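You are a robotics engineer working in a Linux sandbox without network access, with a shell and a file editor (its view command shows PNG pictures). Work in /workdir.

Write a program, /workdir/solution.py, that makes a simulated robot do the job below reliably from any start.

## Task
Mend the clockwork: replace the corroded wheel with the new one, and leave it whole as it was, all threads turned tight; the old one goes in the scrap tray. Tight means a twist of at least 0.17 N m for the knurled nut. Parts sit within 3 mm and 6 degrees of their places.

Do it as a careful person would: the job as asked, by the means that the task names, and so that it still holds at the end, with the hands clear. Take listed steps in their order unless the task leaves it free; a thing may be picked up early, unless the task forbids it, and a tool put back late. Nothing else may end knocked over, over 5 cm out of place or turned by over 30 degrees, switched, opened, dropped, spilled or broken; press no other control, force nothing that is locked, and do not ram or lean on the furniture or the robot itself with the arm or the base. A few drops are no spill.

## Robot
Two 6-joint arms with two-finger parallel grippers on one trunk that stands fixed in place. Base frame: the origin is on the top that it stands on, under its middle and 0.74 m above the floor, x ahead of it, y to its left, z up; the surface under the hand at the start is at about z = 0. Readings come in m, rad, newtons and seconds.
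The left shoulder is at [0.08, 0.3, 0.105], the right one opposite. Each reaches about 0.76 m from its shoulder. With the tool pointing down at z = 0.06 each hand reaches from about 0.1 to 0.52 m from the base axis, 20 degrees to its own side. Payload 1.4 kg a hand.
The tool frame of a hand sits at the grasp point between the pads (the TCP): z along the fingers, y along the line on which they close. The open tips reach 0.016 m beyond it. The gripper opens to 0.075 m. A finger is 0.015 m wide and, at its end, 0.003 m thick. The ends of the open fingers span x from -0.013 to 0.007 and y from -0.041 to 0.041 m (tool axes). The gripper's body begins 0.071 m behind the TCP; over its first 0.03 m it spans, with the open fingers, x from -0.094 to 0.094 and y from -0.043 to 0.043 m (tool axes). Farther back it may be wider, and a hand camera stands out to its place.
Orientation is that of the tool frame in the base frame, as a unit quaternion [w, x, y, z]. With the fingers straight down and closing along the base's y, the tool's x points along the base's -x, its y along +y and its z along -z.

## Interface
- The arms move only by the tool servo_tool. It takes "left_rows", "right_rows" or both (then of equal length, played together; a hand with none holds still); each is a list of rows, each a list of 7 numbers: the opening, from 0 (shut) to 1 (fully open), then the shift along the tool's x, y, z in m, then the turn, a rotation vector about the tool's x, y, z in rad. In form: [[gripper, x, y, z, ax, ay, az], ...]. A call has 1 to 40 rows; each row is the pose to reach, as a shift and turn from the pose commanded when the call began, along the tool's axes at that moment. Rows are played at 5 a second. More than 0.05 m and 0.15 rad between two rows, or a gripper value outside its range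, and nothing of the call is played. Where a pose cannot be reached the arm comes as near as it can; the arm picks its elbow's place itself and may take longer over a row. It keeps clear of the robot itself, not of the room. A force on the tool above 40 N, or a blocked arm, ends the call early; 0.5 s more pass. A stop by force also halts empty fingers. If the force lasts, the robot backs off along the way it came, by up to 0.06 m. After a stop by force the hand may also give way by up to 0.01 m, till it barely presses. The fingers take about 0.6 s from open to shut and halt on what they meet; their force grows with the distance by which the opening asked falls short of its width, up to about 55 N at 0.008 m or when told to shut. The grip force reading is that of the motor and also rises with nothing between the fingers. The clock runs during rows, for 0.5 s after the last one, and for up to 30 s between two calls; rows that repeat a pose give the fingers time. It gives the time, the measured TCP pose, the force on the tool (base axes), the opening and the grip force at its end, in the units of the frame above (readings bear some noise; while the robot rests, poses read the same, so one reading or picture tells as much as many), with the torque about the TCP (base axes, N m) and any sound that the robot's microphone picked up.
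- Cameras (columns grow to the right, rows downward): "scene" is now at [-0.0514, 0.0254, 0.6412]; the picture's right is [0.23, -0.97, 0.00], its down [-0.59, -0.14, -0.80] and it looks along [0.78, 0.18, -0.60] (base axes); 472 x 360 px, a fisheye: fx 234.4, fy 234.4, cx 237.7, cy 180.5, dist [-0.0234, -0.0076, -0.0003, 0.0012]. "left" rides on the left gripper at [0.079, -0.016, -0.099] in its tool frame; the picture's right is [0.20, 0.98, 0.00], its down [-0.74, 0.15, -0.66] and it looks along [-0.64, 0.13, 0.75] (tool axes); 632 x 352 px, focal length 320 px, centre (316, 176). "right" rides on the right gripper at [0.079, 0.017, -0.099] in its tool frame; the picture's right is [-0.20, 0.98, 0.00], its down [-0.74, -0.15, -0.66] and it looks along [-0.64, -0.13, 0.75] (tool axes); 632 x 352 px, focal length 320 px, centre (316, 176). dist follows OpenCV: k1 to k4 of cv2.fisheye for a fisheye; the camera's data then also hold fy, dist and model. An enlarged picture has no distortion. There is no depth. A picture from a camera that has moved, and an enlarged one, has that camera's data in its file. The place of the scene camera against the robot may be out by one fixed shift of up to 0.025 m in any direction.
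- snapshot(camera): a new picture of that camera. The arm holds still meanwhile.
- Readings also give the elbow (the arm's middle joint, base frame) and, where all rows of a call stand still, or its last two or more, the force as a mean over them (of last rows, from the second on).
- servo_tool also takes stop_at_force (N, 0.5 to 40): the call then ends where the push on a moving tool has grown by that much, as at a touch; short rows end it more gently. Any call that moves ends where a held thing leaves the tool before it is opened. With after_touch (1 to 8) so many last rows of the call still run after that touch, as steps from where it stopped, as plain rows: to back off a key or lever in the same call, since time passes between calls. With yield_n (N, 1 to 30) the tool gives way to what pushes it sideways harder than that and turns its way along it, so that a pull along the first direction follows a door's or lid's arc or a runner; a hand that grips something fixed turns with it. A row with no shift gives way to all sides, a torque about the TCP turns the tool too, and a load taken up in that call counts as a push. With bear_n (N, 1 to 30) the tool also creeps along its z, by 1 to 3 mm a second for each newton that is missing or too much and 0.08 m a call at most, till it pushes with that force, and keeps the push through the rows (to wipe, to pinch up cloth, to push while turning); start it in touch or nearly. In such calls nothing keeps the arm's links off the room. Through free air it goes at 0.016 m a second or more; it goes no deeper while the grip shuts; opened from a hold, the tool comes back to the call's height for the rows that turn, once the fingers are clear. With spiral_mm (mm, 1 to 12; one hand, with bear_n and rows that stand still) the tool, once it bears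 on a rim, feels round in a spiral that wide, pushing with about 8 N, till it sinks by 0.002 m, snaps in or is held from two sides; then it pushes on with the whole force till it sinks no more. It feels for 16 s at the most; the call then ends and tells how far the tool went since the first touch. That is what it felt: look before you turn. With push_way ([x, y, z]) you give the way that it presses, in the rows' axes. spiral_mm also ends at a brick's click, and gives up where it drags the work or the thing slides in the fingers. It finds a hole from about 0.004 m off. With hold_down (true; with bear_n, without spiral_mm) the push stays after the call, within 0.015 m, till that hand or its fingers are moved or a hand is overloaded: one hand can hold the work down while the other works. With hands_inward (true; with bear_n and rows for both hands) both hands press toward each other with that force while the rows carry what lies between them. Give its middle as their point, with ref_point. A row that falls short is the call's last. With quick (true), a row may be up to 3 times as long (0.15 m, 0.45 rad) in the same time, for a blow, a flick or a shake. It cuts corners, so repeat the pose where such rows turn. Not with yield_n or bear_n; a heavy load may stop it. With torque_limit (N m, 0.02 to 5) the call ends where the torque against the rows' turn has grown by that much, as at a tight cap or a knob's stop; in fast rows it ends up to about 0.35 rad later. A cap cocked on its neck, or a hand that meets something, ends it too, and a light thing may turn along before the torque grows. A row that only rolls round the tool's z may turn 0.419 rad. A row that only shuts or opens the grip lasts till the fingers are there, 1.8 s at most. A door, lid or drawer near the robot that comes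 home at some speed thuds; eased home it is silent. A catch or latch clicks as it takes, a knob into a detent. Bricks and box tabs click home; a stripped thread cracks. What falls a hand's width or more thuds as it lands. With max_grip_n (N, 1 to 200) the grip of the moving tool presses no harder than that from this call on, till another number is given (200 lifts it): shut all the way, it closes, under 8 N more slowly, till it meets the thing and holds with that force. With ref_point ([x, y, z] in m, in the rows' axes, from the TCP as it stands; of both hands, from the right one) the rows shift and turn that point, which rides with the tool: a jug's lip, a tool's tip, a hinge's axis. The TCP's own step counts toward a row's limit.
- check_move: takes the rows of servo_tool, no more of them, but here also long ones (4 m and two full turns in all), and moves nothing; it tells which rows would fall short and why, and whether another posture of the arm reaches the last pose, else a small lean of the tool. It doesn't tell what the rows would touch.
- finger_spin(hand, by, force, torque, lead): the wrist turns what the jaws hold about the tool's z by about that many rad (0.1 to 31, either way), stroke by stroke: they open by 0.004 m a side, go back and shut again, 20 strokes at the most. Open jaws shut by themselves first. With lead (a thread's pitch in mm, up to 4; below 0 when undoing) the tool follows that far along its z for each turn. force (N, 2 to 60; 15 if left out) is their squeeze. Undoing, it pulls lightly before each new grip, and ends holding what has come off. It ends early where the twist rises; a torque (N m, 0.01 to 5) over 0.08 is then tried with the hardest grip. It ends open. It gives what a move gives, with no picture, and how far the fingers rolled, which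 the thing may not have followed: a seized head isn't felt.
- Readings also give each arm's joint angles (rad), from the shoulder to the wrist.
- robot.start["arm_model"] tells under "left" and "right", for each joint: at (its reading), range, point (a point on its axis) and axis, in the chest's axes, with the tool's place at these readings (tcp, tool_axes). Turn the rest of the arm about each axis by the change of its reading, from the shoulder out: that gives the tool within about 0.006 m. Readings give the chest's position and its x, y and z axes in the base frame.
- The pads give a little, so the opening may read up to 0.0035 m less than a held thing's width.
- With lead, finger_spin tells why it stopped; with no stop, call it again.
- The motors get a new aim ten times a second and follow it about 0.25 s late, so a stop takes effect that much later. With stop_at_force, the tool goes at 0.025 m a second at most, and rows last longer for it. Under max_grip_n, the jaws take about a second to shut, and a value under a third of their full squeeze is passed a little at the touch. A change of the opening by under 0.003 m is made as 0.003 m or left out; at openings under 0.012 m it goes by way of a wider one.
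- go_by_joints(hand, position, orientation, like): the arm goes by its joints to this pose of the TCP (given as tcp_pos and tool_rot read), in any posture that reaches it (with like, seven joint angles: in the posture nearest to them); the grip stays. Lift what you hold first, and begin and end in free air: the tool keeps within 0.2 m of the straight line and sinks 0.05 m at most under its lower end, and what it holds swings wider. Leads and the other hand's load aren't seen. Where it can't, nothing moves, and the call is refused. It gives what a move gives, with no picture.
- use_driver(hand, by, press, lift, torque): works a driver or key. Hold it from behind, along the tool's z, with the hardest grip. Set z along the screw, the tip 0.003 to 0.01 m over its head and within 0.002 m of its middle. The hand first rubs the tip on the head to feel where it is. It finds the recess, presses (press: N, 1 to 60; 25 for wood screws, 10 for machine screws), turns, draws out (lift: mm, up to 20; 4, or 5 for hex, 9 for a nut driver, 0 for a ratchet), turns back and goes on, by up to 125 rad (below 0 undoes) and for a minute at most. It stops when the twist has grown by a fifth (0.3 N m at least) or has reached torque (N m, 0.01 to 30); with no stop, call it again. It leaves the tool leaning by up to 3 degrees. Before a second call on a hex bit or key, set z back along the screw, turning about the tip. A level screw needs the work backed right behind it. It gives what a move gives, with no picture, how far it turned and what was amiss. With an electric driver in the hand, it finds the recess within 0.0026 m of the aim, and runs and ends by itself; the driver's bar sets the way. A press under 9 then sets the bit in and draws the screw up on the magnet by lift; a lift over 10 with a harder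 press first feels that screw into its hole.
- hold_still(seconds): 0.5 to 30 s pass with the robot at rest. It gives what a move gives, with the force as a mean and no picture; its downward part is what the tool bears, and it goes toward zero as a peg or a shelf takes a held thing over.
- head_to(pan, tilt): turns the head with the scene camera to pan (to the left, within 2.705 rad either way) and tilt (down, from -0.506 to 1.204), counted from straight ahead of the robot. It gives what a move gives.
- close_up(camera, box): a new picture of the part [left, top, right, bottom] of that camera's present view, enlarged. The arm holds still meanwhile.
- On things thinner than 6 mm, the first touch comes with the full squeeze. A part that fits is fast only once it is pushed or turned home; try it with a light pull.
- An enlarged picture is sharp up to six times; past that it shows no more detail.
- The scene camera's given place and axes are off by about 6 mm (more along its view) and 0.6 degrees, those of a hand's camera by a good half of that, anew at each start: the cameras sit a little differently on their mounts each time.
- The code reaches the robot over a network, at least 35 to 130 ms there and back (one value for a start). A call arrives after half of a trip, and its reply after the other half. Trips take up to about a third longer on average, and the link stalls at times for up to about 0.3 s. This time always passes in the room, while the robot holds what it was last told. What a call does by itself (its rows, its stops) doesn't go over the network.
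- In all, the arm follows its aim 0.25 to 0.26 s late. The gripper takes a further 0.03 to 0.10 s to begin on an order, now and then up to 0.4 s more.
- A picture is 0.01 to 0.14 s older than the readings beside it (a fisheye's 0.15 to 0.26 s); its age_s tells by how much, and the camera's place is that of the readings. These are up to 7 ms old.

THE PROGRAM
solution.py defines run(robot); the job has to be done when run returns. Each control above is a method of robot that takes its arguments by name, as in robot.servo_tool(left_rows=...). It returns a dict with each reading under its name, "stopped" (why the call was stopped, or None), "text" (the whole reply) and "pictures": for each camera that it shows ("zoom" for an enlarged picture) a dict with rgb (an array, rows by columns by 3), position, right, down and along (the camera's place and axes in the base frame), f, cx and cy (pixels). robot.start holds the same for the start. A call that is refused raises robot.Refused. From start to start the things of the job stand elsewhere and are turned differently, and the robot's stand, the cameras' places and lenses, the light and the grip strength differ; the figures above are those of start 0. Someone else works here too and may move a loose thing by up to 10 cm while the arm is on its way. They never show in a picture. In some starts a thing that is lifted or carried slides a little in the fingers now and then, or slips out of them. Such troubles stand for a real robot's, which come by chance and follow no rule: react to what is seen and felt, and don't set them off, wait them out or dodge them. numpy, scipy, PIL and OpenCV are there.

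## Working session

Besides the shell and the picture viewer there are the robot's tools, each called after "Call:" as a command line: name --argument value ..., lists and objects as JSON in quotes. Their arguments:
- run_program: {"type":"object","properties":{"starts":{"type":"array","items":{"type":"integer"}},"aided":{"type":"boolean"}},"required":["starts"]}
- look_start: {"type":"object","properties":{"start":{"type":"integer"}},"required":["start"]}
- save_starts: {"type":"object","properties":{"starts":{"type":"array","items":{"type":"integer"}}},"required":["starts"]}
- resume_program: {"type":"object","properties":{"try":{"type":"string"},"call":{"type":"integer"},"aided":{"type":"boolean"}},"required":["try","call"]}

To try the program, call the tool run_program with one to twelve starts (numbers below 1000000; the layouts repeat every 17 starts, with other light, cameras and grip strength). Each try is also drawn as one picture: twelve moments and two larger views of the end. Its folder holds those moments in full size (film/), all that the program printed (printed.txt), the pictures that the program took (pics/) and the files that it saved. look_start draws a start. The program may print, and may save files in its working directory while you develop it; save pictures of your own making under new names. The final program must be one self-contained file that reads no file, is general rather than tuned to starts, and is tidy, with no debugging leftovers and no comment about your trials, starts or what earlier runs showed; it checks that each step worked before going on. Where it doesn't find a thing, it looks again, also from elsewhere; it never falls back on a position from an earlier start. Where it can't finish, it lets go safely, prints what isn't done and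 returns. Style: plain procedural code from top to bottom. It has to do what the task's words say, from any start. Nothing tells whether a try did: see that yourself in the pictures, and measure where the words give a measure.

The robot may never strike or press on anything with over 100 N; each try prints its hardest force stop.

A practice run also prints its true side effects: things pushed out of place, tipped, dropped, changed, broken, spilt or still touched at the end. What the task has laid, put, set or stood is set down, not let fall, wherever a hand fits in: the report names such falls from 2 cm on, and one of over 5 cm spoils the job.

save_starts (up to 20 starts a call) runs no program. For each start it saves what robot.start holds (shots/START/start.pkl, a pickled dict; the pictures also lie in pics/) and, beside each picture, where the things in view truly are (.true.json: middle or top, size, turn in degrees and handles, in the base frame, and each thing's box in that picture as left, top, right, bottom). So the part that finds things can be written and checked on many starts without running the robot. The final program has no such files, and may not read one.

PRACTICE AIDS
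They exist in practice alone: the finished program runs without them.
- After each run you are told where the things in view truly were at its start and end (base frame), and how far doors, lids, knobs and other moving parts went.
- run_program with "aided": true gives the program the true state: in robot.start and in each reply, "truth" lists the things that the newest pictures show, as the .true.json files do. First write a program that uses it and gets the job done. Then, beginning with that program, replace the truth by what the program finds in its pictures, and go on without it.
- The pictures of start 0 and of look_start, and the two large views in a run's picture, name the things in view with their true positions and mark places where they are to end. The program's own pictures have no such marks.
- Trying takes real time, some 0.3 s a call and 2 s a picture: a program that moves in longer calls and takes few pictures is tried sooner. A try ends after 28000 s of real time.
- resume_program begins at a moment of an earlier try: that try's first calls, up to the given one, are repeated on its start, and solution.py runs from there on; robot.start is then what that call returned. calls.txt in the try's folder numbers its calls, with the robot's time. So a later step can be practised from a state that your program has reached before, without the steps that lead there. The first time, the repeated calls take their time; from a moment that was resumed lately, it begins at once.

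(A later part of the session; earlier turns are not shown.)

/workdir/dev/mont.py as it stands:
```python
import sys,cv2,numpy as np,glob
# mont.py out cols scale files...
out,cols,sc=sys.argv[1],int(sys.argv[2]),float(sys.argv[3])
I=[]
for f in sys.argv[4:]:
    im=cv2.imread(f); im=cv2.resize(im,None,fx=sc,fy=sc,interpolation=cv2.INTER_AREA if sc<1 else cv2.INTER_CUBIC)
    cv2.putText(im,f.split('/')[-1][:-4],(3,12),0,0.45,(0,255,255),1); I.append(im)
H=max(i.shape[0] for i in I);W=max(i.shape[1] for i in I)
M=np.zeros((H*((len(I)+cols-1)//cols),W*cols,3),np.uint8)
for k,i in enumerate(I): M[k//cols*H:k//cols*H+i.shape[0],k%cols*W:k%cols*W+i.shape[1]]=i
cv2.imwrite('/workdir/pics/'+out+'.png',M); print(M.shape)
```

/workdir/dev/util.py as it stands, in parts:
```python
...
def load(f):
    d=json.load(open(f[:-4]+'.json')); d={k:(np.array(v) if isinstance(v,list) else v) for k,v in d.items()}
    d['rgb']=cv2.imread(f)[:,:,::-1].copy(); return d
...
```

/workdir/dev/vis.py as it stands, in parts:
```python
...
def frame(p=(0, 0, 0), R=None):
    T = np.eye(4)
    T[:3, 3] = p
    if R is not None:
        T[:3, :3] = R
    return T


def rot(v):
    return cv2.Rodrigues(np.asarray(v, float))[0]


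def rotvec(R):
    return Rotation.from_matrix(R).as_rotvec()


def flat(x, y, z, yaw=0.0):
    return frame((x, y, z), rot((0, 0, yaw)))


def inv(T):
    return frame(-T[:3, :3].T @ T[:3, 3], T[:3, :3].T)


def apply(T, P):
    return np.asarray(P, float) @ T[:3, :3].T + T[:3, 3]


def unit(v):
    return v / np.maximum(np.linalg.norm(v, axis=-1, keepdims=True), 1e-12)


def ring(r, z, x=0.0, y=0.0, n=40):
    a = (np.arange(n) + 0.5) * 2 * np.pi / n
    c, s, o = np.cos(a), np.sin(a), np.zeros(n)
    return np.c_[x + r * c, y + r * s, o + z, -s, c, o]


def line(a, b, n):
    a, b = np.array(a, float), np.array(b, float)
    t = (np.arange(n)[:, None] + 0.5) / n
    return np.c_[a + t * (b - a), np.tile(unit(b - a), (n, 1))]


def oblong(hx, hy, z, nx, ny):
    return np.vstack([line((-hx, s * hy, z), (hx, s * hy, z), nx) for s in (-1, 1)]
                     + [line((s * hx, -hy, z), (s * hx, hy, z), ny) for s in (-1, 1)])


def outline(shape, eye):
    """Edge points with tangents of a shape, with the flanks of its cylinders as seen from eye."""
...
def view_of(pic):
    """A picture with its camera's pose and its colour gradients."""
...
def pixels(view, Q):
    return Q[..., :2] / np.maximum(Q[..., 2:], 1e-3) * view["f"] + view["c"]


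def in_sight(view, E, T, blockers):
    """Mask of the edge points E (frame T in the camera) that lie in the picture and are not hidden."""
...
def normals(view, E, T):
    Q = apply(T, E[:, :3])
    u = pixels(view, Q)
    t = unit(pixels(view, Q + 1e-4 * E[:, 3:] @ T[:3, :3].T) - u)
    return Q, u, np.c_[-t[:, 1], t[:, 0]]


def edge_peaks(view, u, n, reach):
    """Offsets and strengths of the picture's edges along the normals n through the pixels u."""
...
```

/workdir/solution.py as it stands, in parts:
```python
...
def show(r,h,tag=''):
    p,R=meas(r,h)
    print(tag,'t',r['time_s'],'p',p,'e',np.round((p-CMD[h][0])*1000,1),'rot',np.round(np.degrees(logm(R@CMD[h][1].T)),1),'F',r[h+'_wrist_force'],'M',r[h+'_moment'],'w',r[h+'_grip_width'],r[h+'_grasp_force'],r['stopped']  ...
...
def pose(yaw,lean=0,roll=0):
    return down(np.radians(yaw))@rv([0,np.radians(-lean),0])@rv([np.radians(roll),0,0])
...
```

View /workdir/pics/a.png

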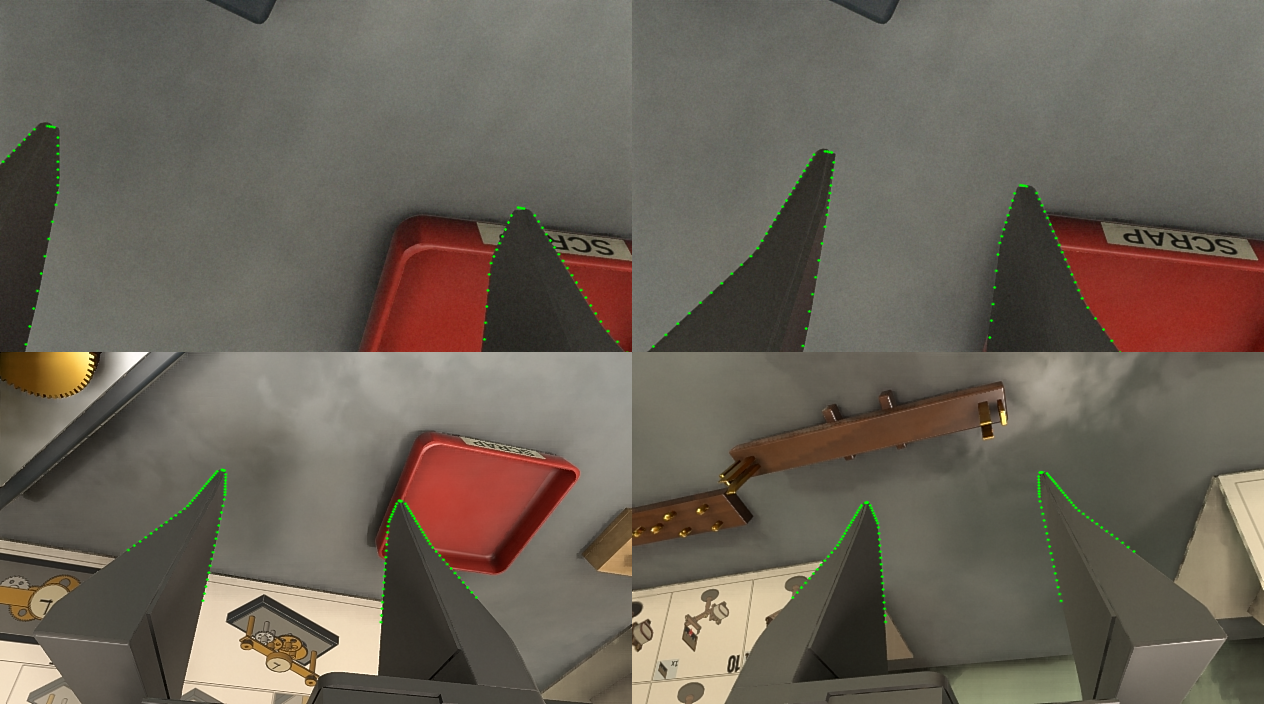

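```bash
cd /workdir/dev
cat > shapes.py <<'EOF'


# ---------------------------------------------------------------- the parts (metres, each in its own frame)

POST_X = 0.088
SEAT = {"barrel": (-0.040, 0.012, 0.032), "old": (-0.009, -0.012, 0.039), "new": (-0.009, -0.012, 0.039),
        "third": (0.023, 0.0065, 0.046), "escape": (0.0534, -0.009, 0.053), "bridge": (0.0, 0.0, 0.082),
        "nut 1": (-POST_X, 0.0, 0.085), "nut 2": (POST_X, 0.0, 0.085)}


def shape(edges, cyls=(), boxes=()):
    return {"edges": np.vstack(edges), "cyls": list(cyls), "boxes": list(boxes)}


def wheel(r):
    return shape([ring(0.0065, 0.025, n=20)], [(0, 0, r, 0, 0.003, 0), (0, 0, 0.0065, 0.003, 0.025, 6)])


SHAPE = {
    "stand": shape([oblong(0.0996, 0.0495, 0.0267, 60, 30), oblong(0.11, 0.0599, 0.0217, 30, 16)]
                   + [ring(0.00205, 0.0962, s * POST_X, n=12) for s in (-1, 1)],
                   [(s * POST_X, 0, 0.0059, 0.027, 0.082, 16) for s in (-1, 1)]),
    "bridge": shape([oblong(0.0997, 0.0117, 0.0028, 50, 8), ring(0.0253, 0.0155, n=60)],
                    [(0, 0, 0.0269, 0.003, 0.014, 4)], [(0.0997, 0.0117, 0, 0.0028)]),
    "nut 1": shape([ring(0.0032, 0.013, n=16), ring(0.0123, 0.0122, n=30)], [(0, 0, 0.012, 0, 0.0105, 0)]),
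    "barrel": wheel(0.034), "old": wheel(0.03), "new": wheel(0.03), "third": wheel(0.026), "escape": wheel(0.021)}
SHAPE["nut 2"] = SHAPE["nut 1"]


def finger_edges(width):
    E = []
    for s in (-1, 1):
        def at(x, y, z):
            return x, s * (width / 2 + y), z
        E += [line(at(0.0045, 0.00295, 0.0153), at(0.00495, 0.0074, -0.0113), 16),
              line(at(0.00495, 0.0074, -0.0113), at(0.0051, 0.0172, -0.035), 12),
              line(at(0.0045, 0.0003, 0.016), at(0.0045, 0.0017, 0.016), 4),
              line(at(0.0035, 0.0, 0.016), at(-0.0081, 0.0, 0.0153), 8),
              line(at(-0.0081, 0.0, 0.0153), at(-0.0382, 0.0011, -0.02), 16)]
    return np.vstack(E)


def finger_hulls(width):
    tip = [(0.005, 0, 0.0165), (0.005, 0.003, 0.016), (-0.0085, 0, 0.016), (-0.0085, 0.003, 0.016)]
    waist = [(0.005, 0, -0.0113), (0.005, 0.0075, -0.0113), (-0.031, 0, -0.0113), (-0.031, 0.0075, -0.0113)]
    root = [(0.007, 0, -0.06), (0.007, 0.03, -0.06), (-0.075, 0, -0.06), (-0.075, 0.03, -0.06)]
    return [(np.array(h) + (0, width / 2, 0)) * (1, s, 1) for h in (tip + waist, waist + root) for s in (-1, 1)]
EOF
cat > fit.py <<'EOF'


def twist(d):
    return frame(d[:3], rot(d[3:]))


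def untwist(T):
    return np.r_[T[:3, 3], rotvec(T[:3, :3])]


def spread(shift, turn):
    """Covariance of a pose from the standard deviations of its shift (m) and its turn (degrees)."""
    return np.diag(np.r_[np.ones(3) * shift, np.radians(np.ones(3) * turn)] ** 2)


def seen_edges(view, parts, T, others):
    """Visible edge points, in the frame T, of the parts (shape, pose in T); others (shape, pose) only hide."""
    eye = inv(T)[:3, 3]
    E = []
    for part, B in parts:
        e = outline(part, apply(inv(B), eye))
        E.append(np.c_[apply(B, e[:, :3]), e[:, 3:] @ B[:3, :3].T])
    E = np.vstack(E)
    blockers = [(part, T @ B, -0.0003) for part, B in parts] + [(part, B, 0.0005) for part, B in others]
    return E[in_sight(view, E, T, blockers)]


def settle(view, E, T0, C, d, blurs):
    """Draw the edges E, at T0 twisted by d, onto the picture's edges. C is the prior covariance of d."""
    Ci = np.linalg.inv(C)
    for blur in blurs:
        T = T0 @ twist(d)
        Q, u, n = normals(view, E, T)
        offset, strength = edge_peaks(view, u, n, int(2.5 * blur + 2))
        g = view["f"] / Q[:, 2:] * np.c_[n, -(n * Q[:, :2]).sum(1, keepdims=True) / Q[:, 2:]] @ T0[:3, :3]
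        J = np.c_[g, np.cross(E[:, :3] @ rot(d[3:]).T, g)]
        step = np.zeros(6)
        for _ in range(4):
            w = strength * np.exp(-0.5 * ((offset - (J @ step)[:, None]) / blur) ** 2)
            total = w.sum(1)
            y = (w * offset).sum(1) / (total + 1e-9)
            JW = J.T * (total / (total + 0.3) / (2 * blur) ** 2)
            H = JW @ J + Ci
            step = np.linalg.solve(H, JW @ y - Ci @ d)
        d = d + step
    hits = (strength * np.exp(-0.5 * ((offset - (J @ step)[:, None]) / max(blur, 1.0)) ** 2)).max(1)
    return d, np.linalg.inv(H), hits


def fit(view, parts, T0, C, others=(), tries=8, turns=(0.0,)):
    """Best pose in the camera's frame of a group of parts that is expected at T0 with covariance C."""
    rng = np.random.default_rng(1)
    root = np.linalg.cholesky(C)
    fine = 1.0 if view["f"] < 700 else 1.5
    best = {"pose": T0, "cov": C, "score": 0.0, "count": 0, "merit": -np.inf}
    for turn in turns:
        Tk = T0 @ flat(0, 0, 0, turn)
        turned = np.kron(np.eye(2), rot((0, 0, -turn)))
        Ck = turned @ C @ turned.T
        E = seen_edges(view, parts, Tk, others)
        if len(E) < 12:
            continue
        u = pixels(view, apply(Tk, E[:, :3]))
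        starts = [np.zeros(6)] + [turned @ root @ rng.normal(size=6) for _ in range(max(tries - 1, 6))]
        wander = np.mean([np.abs(pixels(view, apply(Tk @ twist(d), E[:, :3])) - u).mean() for d in starts[1:]])
        ladder = [b * fine for b in (8, 6, 4, 3, 2, 1.4) if b * fine < 1.5 * wander] + [fine]
        for k, d in enumerate(starts[:tries]):
            d = settle(view, E[::2] if len(E) > 200 else E, Tk, Ck, d, ladder[min(k % 3, len(ladder) - 1):])[0]
            E1 = seen_edges(view, parts, Tk @ twist(d), others)
            if len(E1) < 12:
                continue
            d, cov, hits = settle(view, E1, Tk, Ck, d, [fine, 0.7 * fine])
            merit = hits.sum() / (len(hits) + 10) - 0.002 * d @ np.linalg.solve(Ck, d)
            if merit > best["merit"]:
                best = {"pose": Tk @ twist(d), "cov": cov, "score": hits.mean(), "count": len(hits), "merit": merit}
    return best
EOF
cat > arm.py <<'EOF'


# ---------------------------------------------------------------- the arms

JOINTS = [0, 1, 3, 4, 5, 6]
ARM = {}
WORLD = {"stand": None, "fitted": {}, "loose": {}, "held": {}}


def tool_reading(reply, hand):
    return frame(reply[hand + "_tcp_pos"], Rotation.from_quat(np.roll(reply[hand + "_tool_rot"], -1)).as_matrix())


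def take_readings(reply):
    for hand, arm in ARM.items():
        q = np.array(reply[hand + "_joint angles"])[JOINTS]
        moved = np.abs(q - arm["q"])
        if moved.max() > 0.002:
            arm["P"][:6, :6] += np.diag(np.minimum(0.0015 + 0.03 * moved, 0.006) ** 2)
        arm.update(q=q, read=tool_reading(reply, hand), width=reply[hand + "_grip_width"],
                   force=np.array(reply[hand + "_wrist_force"]), moment=np.array(reply[hand + "_moment"]))
    return reply


def set_up_arms(start):
    for hand in ("left", "right"):
        model, chest = start["arm_model"][hand], np.array(start["chest position"])
        home = frame(model["tcp"] + chest, Rotation.from_matrix(np.array(model["tool_axes"]).T).as_matrix())
        mount = inv(tool_reading(start, hand)) @ view_of(start["pictures"][hand])["pose"]
        ARM[hand] = {"at": np.array(model["at"])[JOINTS], "range": np.array(model["range"])[JOINTS],
                     "point": np.array(model["point"])[JOINTS] + chest, "axis": unit(np.array(model["axis"])[JOINTS]),
                     "home": home, "q": np.array(model["at"])[JOINTS], "grip": 1.0, "aim": tool_reading(start, hand),
                     "told mount": mount, "mount": mount, "error": np.zeros(9),
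                     "P": np.diag(np.r_[np.radians([1.5, 1.2, 1.2, 2, 2, 2]), 0.007, 0.007, 0.002] ** 2)}
    take_readings(start)


def forward(hand, q):
    """Pose of the tool at the joint angles q, and its Jacobian in base axes."""
    arm = ARM[hand]
    T, points, axes = np.eye(4), [], []
    for point, axis, angle in zip(arm["point"], arm["axis"], q - arm["at"]):
        points.append(apply(T, point))
        axes.append(T[:3, :3] @ axis)
        R = rot(axis * angle)
        T = T @ frame(point - R @ point, R)
    T = T @ arm["home"]
    return T, np.vstack([np.cross(axes, T[:3, 3] - points).T, np.transpose(axes)])


def true_tool(hand, read=None):
    """Where the tool truly is: its reading, corrected by the learnt joint offsets and base shift."""
    arm = ARM[hand]
    q, error = arm["q"], arm["error"]
    return (frame(error[6:]) @ forward(hand, q + error[:6])[0] @ inv(forward(hand, q)[0])
            @ (arm["read"] if read is None else read))


def joints_for(hand, W, margin=0.02):
    """Joint readings that truly bring the tool to W, or None if it is out of reach."""
    arm = ARM[hand]
    W = frame(-arm["error"][6:]) @ W
    d = W[:3, 3] - arm["point"][0]
    bearing = np.arctan2(d[1], d[0])
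    twisted = (np.arctan2(-W[0, 1], W[1, 1]) - bearing + np.pi) % (2 * np.pi) - np.pi
    q = arm["at"].copy()
    q[0], q[5] = bearing * arm["axis"][0][2], np.clip(twisted * np.sign(arm["axis"][5][2]), -2, 2)
    lo, hi = arm["range"][:, 0] + margin + arm["error"][:6], arm["range"][:, 1] - margin + arm["error"][:6]
    lo[2] = 0.35
    scale = np.array([1, 1, 1, 0.2, 0.2, 0.2])
    for _ in range(25):
        T, J = forward(hand, q)
        e = np.r_[W[:3, 3] - T[:3, 3], rotvec(W[:3, :3] @ T[:3, :3].T)] * scale
        if np.linalg.norm(e) < 2e-5:
            return q - arm["error"][:6]
        J = J * scale[:, None]
        step = np.linalg.solve(J.T @ J + 1e-5 * np.eye(6), J.T @ e)
        q = np.clip(q + step * min(1.0, 0.5 / np.abs(step).max()), lo, hi)
    return None


def reading_for(hand, W):
    """The reading at which the tool truly stands at W, for a W near its present pose."""
    arm = ARM[hand]
    q = arm["q"].copy()
    offset = inv(forward(hand, q)[0]) @ arm["read"]
    goal = frame(-arm["error"][6:]) @ W @ inv(offset)
    for _ in range(8):
        T, J = forward(hand, q + arm["error"][:6])
        e = np.r_[goal[:3, 3] - T[:3, 3], rotvec(goal[:3, :3] @ T[:3, :3].T)]
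        q = q + np.linalg.solve(J.T @ J + 1e-6 * np.eye(6), J.T @ e)
    return forward(hand, q)[0] @ offset


def pointing(p, yaw, lean=0.0):
    """Tool pose at p, fingers down, camera looking toward yaw, finger tips leant that way by lean."""
    return frame(p, rot((0, 0, yaw)) @ rot((0, np.pi - lean, 0)))


def play(robot, hand, poses, grips=None, **options):
    """Send the tool through these poses (as readings), one row each."""
    arm = ARM[hand]
    grips = [arm["grip"]] * len(poses) if grips is None else grips
    rows = [[float(g), *map(float, untwist(inv(arm["aim"]) @ W))] for g, W in zip(grips, poses)]
    reply = take_readings(robot.servo_tool(**{hand + "_rows": rows}, **options))
    arm.update(aim=arm["read"] if reply["stopped"] else poses[-1], grip=grips[-1])
    return reply


def between(A, B, step=0.03, turn=0.13):
    d = untwist(inv(A) @ B)
    n = int(max(1, np.ceil(np.linalg.norm(d[:3]) / step), np.ceil(np.linalg.norm(d[3:]) / turn)))
    return [A @ twist(d * i / n) for i in range(1, n + 1)]


def move(robot, hand, W, step=0.03, width=None, **options):
    """Straight move to the true pose W nearby."""
    poses = between(ARM[hand]["aim"], reading_for(hand, W), step)
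    return play(robot, hand, poses, None if width is None else [width / 0.075] * len(poses), **options)


def swing(robot, hand, W, width=None):
    """Longer move through free air to the true pose W, joint by joint at an even height."""
    arm = ARM[hand]
    q0, q1 = arm["q"], joints_for(hand, W)
    A, B = forward(hand, q0)[0], forward(hand, q1)[0]
    path = [forward(hand, q0 + t * (q1 - q0))[0] for t in np.linspace(0, 1, 41)]
    for t, T in zip(np.linspace(0, 1, 41), path):
        T[2, 3] = max(T[2, 3], A[2, 3] + t * (B[2, 3] - A[2, 3]))
    d = np.array([untwist(inv(a) @ b) for a, b in zip(path, path[1:])])
    cost = np.r_[0, np.cumsum(np.maximum(np.linalg.norm(d[:, :3], axis=1) / 0.036,
                                         np.linalg.norm(d[:, 3:], axis=1) / 0.13))]
    n = int(np.ceil(cost[-1] + 1e-6))
    poses = []
    for c in np.linspace(0, cost[-1], n + 1)[1:]:
        i = min(np.searchsorted(cost, c, side="right") - 1, 39)
        poses.append(path[i] @ twist(d[i] * (c - cost[i]) / max(cost[i + 1] - cost[i], 1e-9)))
    poses[:1] = between(arm["aim"], poses[0], 0.045, 0.145)
    for i in range(0, len(poses), 20):
        part = poses[i:i + 20]
        reply = play(robot, hand, part, None if width is None else [width / 0.075] * len(part))
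    return reply


def set_grip(robot, hand, width, rows=1, **options):
    return play(robot, hand, [ARM[hand]["aim"]] * rows, [width / 0.075] * rows, **options)


# ---------------------------------------------------------------- looking with a hand

def look(robot, hand, point=None, size=None):
    """A picture of the hand's camera, enlarged to a field of that size round a point if one is given."""
    arm = ARM[hand]
    if point is None:
        view = view_of(robot.snapshot(camera=hand)["pictures"][hand])
    else:
        pic = robot.start["pictures"][hand]
        h, w = pic["rgb"].shape[:2]
        Q = apply(inv(true_tool(hand) @ arm["mount"]), point)
        half = np.array([w, h]) / h * np.clip(pic["f"] * size / Q[2], h / 6, h) / 2
        u = np.clip(Q[:2] / Q[2] * pic["f"] + (pic["cx"], pic["cy"]), half, (w, h) - half)
        box = [float(x) for x in (*(u - half), *(u + half))]
        view = view_of(robot.close_up(camera=hand, box=box)["pictures"]["zoom"])
    view["read"] = view["pose"] @ inv(arm["told mount"])
    for hull in finger_hulls(arm["width"]):
        u = pixels(view, apply(inv(arm["mount"]), hull))
        cv2.fillConvexPoly(view["free"], cv2.convexHull(np.round(u).astype(np.int32)), 0)
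    view["free"] = cv2.erode(view["free"], np.ones((5, 5), np.uint8))
    return view


def camera_pose(hand, view):
    return true_tool(hand, view["read"]) @ ARM[hand]["mount"]


def calibrate_camera(hand, pic):
    """Find from the outline of the open fingers how the camera truly sits on the hand."""
    arm = ARM[hand]
    found = fit(view_of(pic), [(shape([finger_edges(0.075)]), np.eye(4))], inv(arm["told mount"]),
                spread(0.004, 0.01), tries=24)
    arm["mount"] = inv(found["pose"])
    return found["score"]


def movement_parts():
    return [(SHAPE["stand"], np.eye(4))] + [(SHAPE[name], B) for name, B in WORLD["fitted"].items()]


def held_part(hand):
    if hand not in WORLD["held"]:
        return []
    name, B = WORLD["held"][hand]
    return [(SHAPE[name], inv(ARM[hand]["mount"]) @ B)]


def error_jacobian(hand, S):
    """How the pose S, as the hand's camera sees it, twists with the arm's errors."""
    T, J = forward(hand, ARM[hand]["q"] + ARM[hand]["error"][:6])
    J = np.c_[J, np.eye(6, 3)]
    J[:3] += np.cross(J[3:].T, S[:3, 3] - T[:3, 3] - ARM[hand]["error"][6:]).T
    return -np.kron(np.eye(2), S[:3, :3].T) @ J


def sight_stand(hand, view):
    """Learn the arm's present error from where the stand shows in its camera. False if it doesn't show."""
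    arm, S = ARM[hand], WORLD["stand"]
    G = error_jacobian(hand, S)
    T0 = inv(camera_pose(hand, view)) @ S
    wide = np.trace(arm["P"][:6, :6]) > 0.002
    for extra, tries in ((0.0, 120 if wide else 6), (1.0, 120)):
        P = arm["P"] + extra * np.diag(np.r_[np.radians(np.full(6, 0.7)), 0.005, 0.005, 0.0005] ** 2)
        C = G @ P @ G.T
        found = fit(view, movement_parts(), T0, C, held_part(hand), tries)
        if found["score"] > 0.7:
            break
    trace("stand", hand, view, found, movement_parts(), held_part(hand), T0)
    if found["score"] < 0.55 or found["count"] < 30:
        return False
    K = P @ G.T @ np.linalg.inv(C)
    for _ in range(4):
        arm["error"] = arm["error"] + K @ untwist(inv(S) @ camera_pose(hand, view) @ found["pose"])
    arm["P"] = P - K @ (C - found["cov"]) @ K.T
    return True
EOF
cat > dbg.py <<'EOF'


import pickle, time, os
np.set_printoptions(precision=4, suppress=True, linewidth=170)
DBG = {"n": 0, "f": open("trace.txt", "w"), "log": [], "t": 0}


def say(*a):
    print("[%d %.0fs]" % (len(DBG["log"]), DBG["t"]), *a, file=DBG["f"], flush=True)


def trace(tag, hand, view, found, parts, others, T0):
    DBG["n"] += 1
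    im = view["rgb"].copy()
    im[view["free"] == 0] = im[view["free"] == 0] // 2 + np.array([0, 0, 50], np.uint8)
    E = seen_edges(view, parts, found["pose"], others)
    for p in pixels(view, apply(found["pose"], E[:, :3])):
        cv2.circle(im, tuple(np.round(p * 16).astype(int)), 10, (255, 0, 0), -1, cv2.LINE_AA, 4)
    cv2.putText(im, "%s %.2f" % (tag, found["score"]), (3, 28), 0, 0.45, (255, 255, 0), 1)
    cv2.imwrite("v%03d.jpg" % DBG["n"], im[:, :, ::-1], [cv2.IMWRITE_JPEG_QUALITY, 92])
    D = inv(T0) @ found["pose"]
    ref = inv(T0)[:3, 3] + 0.13 * inv(T0)[:3, 2] if tag == "stand" else np.zeros(3)
    say("v%03d" % DBG["n"], tag, hand, "s %.2f n %d" % (found["score"], found["count"]), "d", ((apply(D, ref) - ref) * 1000).round(1), np.degrees(rotvec(D[:3, :3])).round(1))
    pickle.dump({"tag": tag, "hand": hand, "call": len(DBG["log"]), "found": found, "T0": T0, "others": others, "parts": parts, "free": np.packbits(view["free"]),
                 "pic": DBG.get("pic"), "ARM": ARM, "WORLD": WORLD}, open("v%03d.pkl" % DBG["n"], "wb"))


class Log:
    def __init__(s, robot):
        s.r = robot; s.start = robot.start; s.Refused = robot.Refused

    def __getattr__(s, name):
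        f = getattr(s.r, name)

        def g(**k):
            t = time.time(); r = f(**k)
            rr = {a: b for a, b in r.items() if a != 'pictures'}
            rr['pictures'] = {c: {a: b for a, b in p.items() if a != 'rgb'} for c, p in r.get('pictures', {}).items()}
            if rr['pictures']: DBG["pic"] = list(rr['pictures'].values())[0]
            DBG["log"].append((len(DBG["log"]) + 1, name, k, rr, time.time() - t)); DBG["t"] = r.get("time_s", DBG["t"])
            if r["stopped"]: say("STOPPED", name, r["stopped"])
            extra = [l for l in r["text"].split("\n") if not l.startswith(("left_", "right_", "time_s", "chest", "head pan", "left joints", "right joints"))]
            if extra and name not in ("snapshot", "close_up"): say(name, " | ".join(extra))
            return r
        return g


def state(hand, tag=""):
    a = ARM[hand]; W = true_tool(hand)
    say(tag, hand, "stand-frame", (apply(inv(WORLD["stand"]), W[:3, 3]) * 1000).round(1), "lag", ((a["read"] - a["aim"])[:3, 3] * 1000).round(1),
        "tilt", np.degrees(W[:2, 2]).round(1), "q6 %.2f" % a["q"][5], "F", a["force"], "M", a["moment"], "w", a["width"])


def checkpoint(name):
    pickle.dump((ARM, WORLD), open("ck_%d_%s.pkl" % (len(DBG["log"]), name), "wb"))


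def restore(path):
    a, w = pickle.load(open(path, "rb")); ARM.update(a); WORLD.update(w)


def run(robot):
    try:
        main(Log(robot))
    finally:
        pickle.dump(DBG["log"], open("log.pkl", "wb"))
EOF
cat > e4.py <<'EOF'


def main(robot):
    set_up_arms(robot.start)
    for h in ARM: say(h, calibrate_camera(h, robot.start["pictures"][h]))
    S = WORLD["stand"] = flat(0.23, 0.073, 0, np.radians(-108))
    WORLD["fitted"] = {n: frame(SEAT[n]) for n in SEAT if n != "new"}
    h = "left"
    move(robot, h, pointing((0.38, 0.29, 0.15), 0, 0.1))
    yaw = np.radians(-18)
    swing(robot, h, pointing(apply(S, (0, -0.03, 0.155)), yaw)); sight_stand(h, look(robot, h)); state(h)
    say(np.degrees(ARM[h]["error"][:6]), ARM[h]["error"][6:])
    swing(robot, h, pointing(apply(S, (-0.088, 0, 0.13)), yaw), 0.04); sight_stand(h, look(robot, h)); state(h)
    for z in (0.12, 0.12, 0.1035, 0.1035):
        move(robot, h, pointing(apply(S, (-0.088, 0, z)), yaw)); sight_stand(h, look(robot, h)); state(h)
    look(robot, h, apply(S, (-0.088, 0, 0.095)), 0.035)
    checkpoint("nut")
    for k in range(4):
        r = take_readings(robot.finger_spin(hand=h, by=-6.28, force=40, lead=-1.5)); ARM[h]["aim"] = ARM[h]["read"]
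        sight_stand(h, look(robot, h)); state(h)
        look(robot, h, apply(S, (-0.088, 0, 0.095)), 0.045)
        if ARM[h]["width"] < 0.027: break
EOF
cat > mk <<'EOF'
#!/bin/sh
cd /workdir/dev; cat vis.py fit.py shapes.py arm.py dbg.py $1 > ../solution.py; python3 -m py_compile ../solution.py
EOF
chmod +x mk; ./mk e4.py
```

```text
(no output)
```

Call:
run_program --starts '[7]'

```text
start 7: the program ran to its end; ended at 295 s after 26 calls; force stops 0; side effects: none; picture: runs/007_start7/film.png
truly, at the start (base frame, m): movement stand middle [0.23, 0.073, 0.048], turned -108.0 degrees; spring barrel middle [0.253, 0.108, 0.043], turned -108.0 degrees; third wheel middle [0.229, 0.049, 0.059], turned -108.0 degrees; escape wheel middle [0.205, 0.025, 0.066], turned -108.0 degrees; new wheel middle [0.283, -0.309, 0.025], turned -169.0 degrees; dial bridge middle [0.23, 0.073, 0.09], turned -108.0 degrees; knurled nut middle [0.256, 0.157, 0.091], turned -108.0 degrees; knurled nut middle [0.203, -0.011, 0.091], turned -108.0 degrees; corroded wheel middle [0.221, 0.085, 0.052], turned -108.0 degrees; movement scrap top [0.445, 0.28, 0.004], turned -90.0 degrees; scrap tray middle [0.445, 0.28, 0.011], turned -90.0 degrees; peg board middle [0.277, -0.276, 0.012], turned -120.0 degrees; dinner candle middle [0.45, 0.45, 0.038], turned -90.0 degrees; short candle cup middle [0.34, 0.465, 0.018], turned -90.0 degrees; dinner candle middle [0.45, 0.51, 0.038], turned -90.0 degrees; lens board middle [0.35, -0.51, 0.037], turned 0.0 degrees
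truly, at the end (base frame, m): movement stand middle [0.23, 0.073, 0.048], turned -107.0 degrees; spring barrel middle [0.253, 0.108, 0.043], turned -107.0 degrees; third wheel middle [0.228, 0.049, 0.059], turned -107.0 degrees; escape wheel middle [0.205, 0.025, 0.066], turned -107.0 degrees; new wheel middle [0.283, -0.309, 0.025], turned -169.0 degrees; dial bridge middle [0.23, 0.073, 0.09], turned -108.0 degrees; knurled nut middle [0.256, 0.157, 0.092], turned 32.0 degrees; knurled nut middle [0.203, -0.011, 0.091], turned -107.0 degrees; corroded wheel middle [0.221, 0.085, 0.052], turned -107.0 degrees; peg board middle [0.277, -0.276, 0.012], turned -120.0 degrees; lens board middle [0.35, -0.51, 0.037], turned 0.0 degrees; card carrier middle [0.44, -0.51, 0.029], turned 0.0 degrees; scrap tray middle [0.445, 0.28, 0.011], turned -90.0 degrees; eye hood middle [0.249, -0.51, 0.031], turned 0.0 degrees; leaflet middle [0.626, -0.08, 0.133], turned -93.0 degrees; drip pan middle [0.24, 0.461, 0.005], turned -90.0 degrees
```

```bash
cd /workdir; d=$(ls -d runs/* | tail -1); cat $d/trace.txt; cd $d; python3 /workdir/dev/mont.py a 3 0.8 v001.jpg v002.jpg v006.jpg v007.jpg $(ls pics/*_zoom.png | sort )
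```

```text
[0 0s] left 0.8821973362836287
[0 0s] right 0.8632166625268441
[3 4s] v001 stand left s 0.73 n 415 d [ 8.1 -1.4  2.4] [ 0.5 -2.9  1.9]
[3 4s]  left stand-frame [ -8.1 -26.8 152.2] lag [ 1.5 -0.6 -0.6] tilt [0.8 2.8] q6 0.58 F [-1.5  1.9 -0.8] M [-0.05  0.01  0.02] w 0.075
[3 4s] [ 0.3383  0.5565  0.1174  1.3397  2.1041 -1.5053] [ 0.0035 -0.0011  0.0003]
[5 6s] v002 stand left s 0.72 n 262 d [-1.3 -1.1 -0.5] [-0.1 -0.1 -0.1]
[5 6s]  left stand-frame [-88.1   2.6 129.8] lag [ 1.9  0.9 -0.6] tilt [0.1 0.3] q6 0.29 F [ 0.9 -1.2  0.5] M [ 0.03 -0.01  0.05] w 0.04
[7 7s] v003 stand left s 0.73 n 227 d [-0.8  0.3 -0.1] [ 0.1 -0.1  0.1]
[7 7s]  left stand-frame [-88.7   0.5 119.3] lag [ 1.2  1.2 -0.9] tilt [-0.   0.6] q6 0.29 F [ 2.1 -2.2  1.5] M [ 0.03 -0.01  0.04] w 0.04
[9 8s] v004 stand left s 0.71 n 239 d [-0.1 -0.1  0. ] [ 0.1 -0.1 -0. ]
[9 8s]  left stand-frame [-88.8   1.  119.1] lag [ 1.2  0.7 -1. ] tilt [-0.1  0.7] q6 0.29 F [-2.1 -0.1 -1.6] M [ 0.03 -0.02  0.05] w 0.04
[11 9s] v005 stand left s 0.72 n 217 d [ 0.6 -0.2 -0.6] [-0.  -0.1 -0.1]
[11 9s]  left stand-frame [-88.7   1.4 104.4] lag [ 1.1 -0.2  0.3] tilt [0.2 0.3] q6 0.29 F [ 0.4 -0.5  2.1] M [0.03 0.04 0.01] w 0.04
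[13 10s] v006 stand left s 0.74 n 217 d [ 0.  0. -0.] [ 0.  -0.  -0.1]
[13 10s]  left stand-frame [-88.8   1.2 104.5] lag [1.4 0.4 1. ] tilt [0.1 0.4] q6 0.29 F [ 0.8 -0.8  0.7] M [ 0.01 -0.03  0.  ] w 0.04
[15 82s] finger_spin fingers rolled: -1.414 | strokes: 4
[16 82s] v007 stand left s 0.77 n 173 d [-2.3  0.2 -0.1] [-0.1  0.2  0.1]
[16 82s]  left stand-frame [-88.8  -0.2 107.6] lag [0. 0. 0.] tilt [-1.6 -0.1] q6 2.05 F [-0.7 -0.3 -0.6] M [-0.03  0.02  0.01] w 0.0746
[18 153s] finger_spin fingers rolled: -0.838 | strokes: 3
[19 153s] v008 stand left s 0.81 n 154 d [ 0.9 -0.  -0.3] [-0.1 -0.  -0.1]
[19 153s]  left stand-frame [-89.5  -2.3 106. ] lag [0. 0. 0.] tilt [-0.5  0.3] q6 1.68 F [-0.4  0.1  0.1] M [ 0.04  0.   -0.03] w 0.0747
[21 225s] finger_spin fingers rolled: -0.279 | strokes: 3
[22 225s] v009 stand left s 0.79 n 173 d [-0.9 -0.   0.2] [0.1 0.1 0.2]
[22 225s]  left stand-frame [-90.   -1.2 102.9] lag [0. 0. 0.] tilt [-0.7  0.1] q6 2.06 F [ 0.  -0.7  0.2] M [-0.01 -0.01 -0.01] w 0.075
[24 295s] finger_spin fingers rolled: -0.105 | strokes: 3
[25 295s] v010 stand left s 0.85 n 155 d [ 0.6  0.1 -0.1] [-0.1 -0.  -0. ]
[25 295s]  left stand-frame [-89.6  -0.1 102.2] lag [0. 0. 0.] tilt [-1.1 -0.6] q6 1.58 F [-0.2  0.3 -0.1] M [ 0.   -0.03  0.02] w 0.0746
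(846, 1518, 3)
```

View /workdir/pics/a.png

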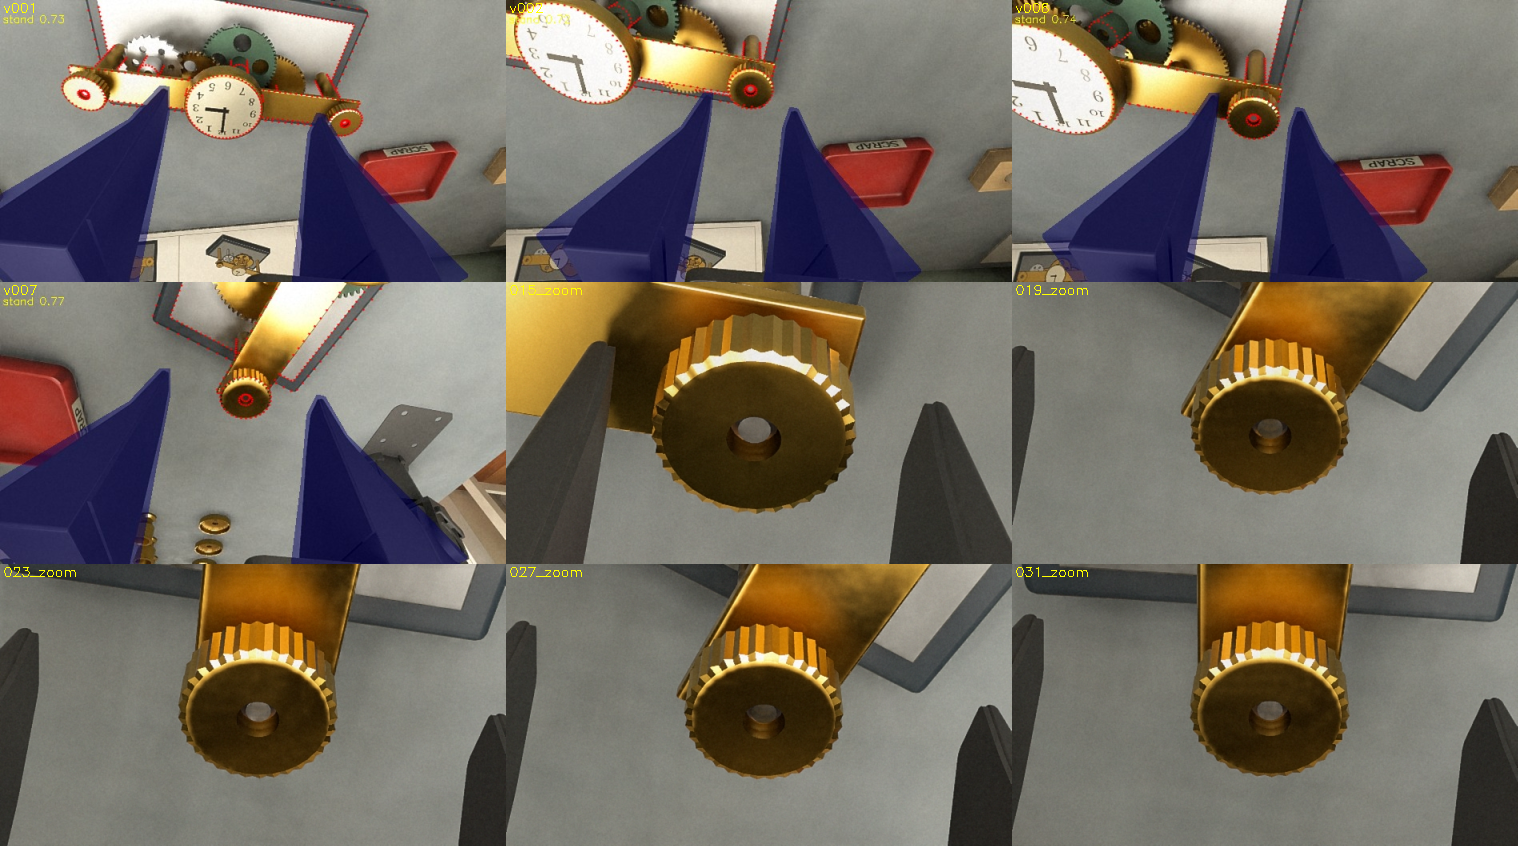

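```bash
cd /workdir/dev; python3 - <<'EOF'
s=open('arm.py').read()
s=s.replace('''        pic = robot.start["pictures"][hand]
        h, w = pic["rgb"].shape[:2]
''','''        f, centre, (h, w) = arm["lens"]
''').replace('np.clip(pic["f"] * size','np.clip(f * size').replace('Q[2] * pic["f"] + (pic["cx"], pic["cy"])','Q[2] * f + centre')
s=s.replace('''        mount = inv(tool_reading(start, hand)) @ view_of(start["pictures"][hand])["pose"]
''','''        pic = start["pictures"][hand]
        mount = inv(tool_reading(start, hand)) @ view_of(pic)["pose"]
''').replace('''"error": np.zeros(9),
''','''"error": np.zeros(9),
                     "lens": (pic["f"], np.array([pic["cx"], pic["cy"]]), pic["rgb"].shape[:2]),
''')
open('arm.py','w').write(s)
EOF
cat > e5.py <<'EOF'


def turn_rows(robot, h, p0, p1, y0, y1, rate, **k):
    n = int(np.ceil(abs(y1 - y0) / rate))
    poses = [forward(h, joints_for(h, pointing(p0 + (p1 - p0) * i / n, y0 + (y1 - y0) * i / n)))[0] for i in range(1, n + 1)]
    return play(robot, h, poses, quick=rate > 0.13, **k)


def main(robot):
    restore("/workdir/runs/007_start7/ck_14_nut.pkl")
    h = "left"; S = WORLD["stand"]
    ARM[h]["lens"] = (320.0, np.array([316, 176.]), (352, 632))
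    p = apply(S, (-0.088, 0, 0.1035)); d = p - ARM[h]["point"][0]; b = np.arctan2(d[1], d[0]); y = np.radians(-18)
    del WORLD["fitted"]["nut 1"]
    for k in range(9):
        turn_rows(robot, h, p, p, y, b - 1.5, 0.4); state(h, "back")
        sight_stand(h, look(robot, h)); state(h)
        look(robot, h, p - (0, 0, 0.008), 0.04)
        move(robot, h, pointing(p, b - 1.5), width=0.0); state(h, "shut")
        p1 = p + (0, 0, 0.001)
        turn_rows(robot, h, p, p1, b - 1.5, b + 1.5, 0.13 if k == 0 else 0.3); state(h, "turned")
        p = p1; y = b + 1.5
        sight_stand(h, look(robot, h)); state(h)
        move(robot, h, pointing(p + (0, 0, 0.004), y)); state(h, "pull")
        move(robot, h, pointing(p, y))
        set_grip(robot, h, 0.036); state(h, "open")
EOF
./mk e5.py
```

```text
(no output)
```

Call:
resume_program --try "007_start7" --call 14

```text
start 7: the program ran to its end; ended at 93 s after 81 calls; force stops 0; side effects: none; picture: runs/008_start7/film.png
truly, at the start (base frame, m): movement stand middle [0.23, 0.073, 0.048], turned -108.0 degrees; spring barrel middle [0.253, 0.108, 0.043], turned -108.0 degrees; third wheel middle [0.229, 0.049, 0.059], turned -108.0 degrees; escape wheel middle [0.205, 0.025, 0.066], turned -108.0 degrees; new wheel middle [0.283, -0.309, 0.025], turned -169.0 degrees; dial bridge middle [0.23, 0.073, 0.09], turned -108.0 degrees; knurled nut middle [0.256, 0.157, 0.091], turned -108.0 degrees; knurled nut middle [0.203, -0.011, 0.091], turned -108.0 degrees; corroded wheel middle [0.221, 0.085, 0.052], turned -108.0 degrees; movement scrap top [0.445, 0.28, 0.004], turned -90.0 degrees; scrap tray middle [0.445, 0.28, 0.011], turned -90.0 degrees; peg board middle [0.277, -0.276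, 0.012], turned -120.0 degrees; dinner candle middle [0.45, 0.45, 0.038], turned -90.0 degrees; short candle cup middle [0.34, 0.465, 0.018], turned -90.0 degrees; dinner candle middle [0.45, 0.51, 0.038], turned -90.0 degrees; lens board middle [0.35, -0.51, 0.037], turned 0.0 degrees
truly, at the end (base frame, m): movement stand middle [0.23, 0.073, 0.048], turned -108.0 degrees; spring barrel middle [0.253, 0.108, 0.043], turned -108.0 degrees; third wheel middle [0.229, 0.049, 0.059], turned -108.0 degrees; escape wheel middle [0.205, 0.025, 0.066], turned -108.0 degrees; new wheel middle [0.283, -0.309, 0.025], turned -169.0 degrees; dial bridge middle [0.23, 0.073, 0.09], turned -108.0 degrees; knurled nut middle [0.256, 0.157, 0.096], turned -11.0 degrees; knurled nut middle [0.203, -0.011, 0.091], turned -108.0 degrees; corroded wheel middle [0.221, 0.085, 0.052], turned -108.0 degrees; peg board middle [0.277, -0.276, 0.012], turned -120.0 degrees; lens board middle [0.35, -0.51, 0.037], turned 0.0 degrees; card carrier middle [0.44, -0.51, 0.029], turned 0.0 degrees; scrap tray middle [0.445, 0.28, 0.011], turned -90.0 degrees; eye hood middle [0.249, -0.51, 0.031], turned 0.0 degrees; leaflet middle [0.626, -0.08, 0.133], turned -93.0 degrees; drip pan middle [0.24, 0.461, 0.005], turned -90.0 degrees
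```

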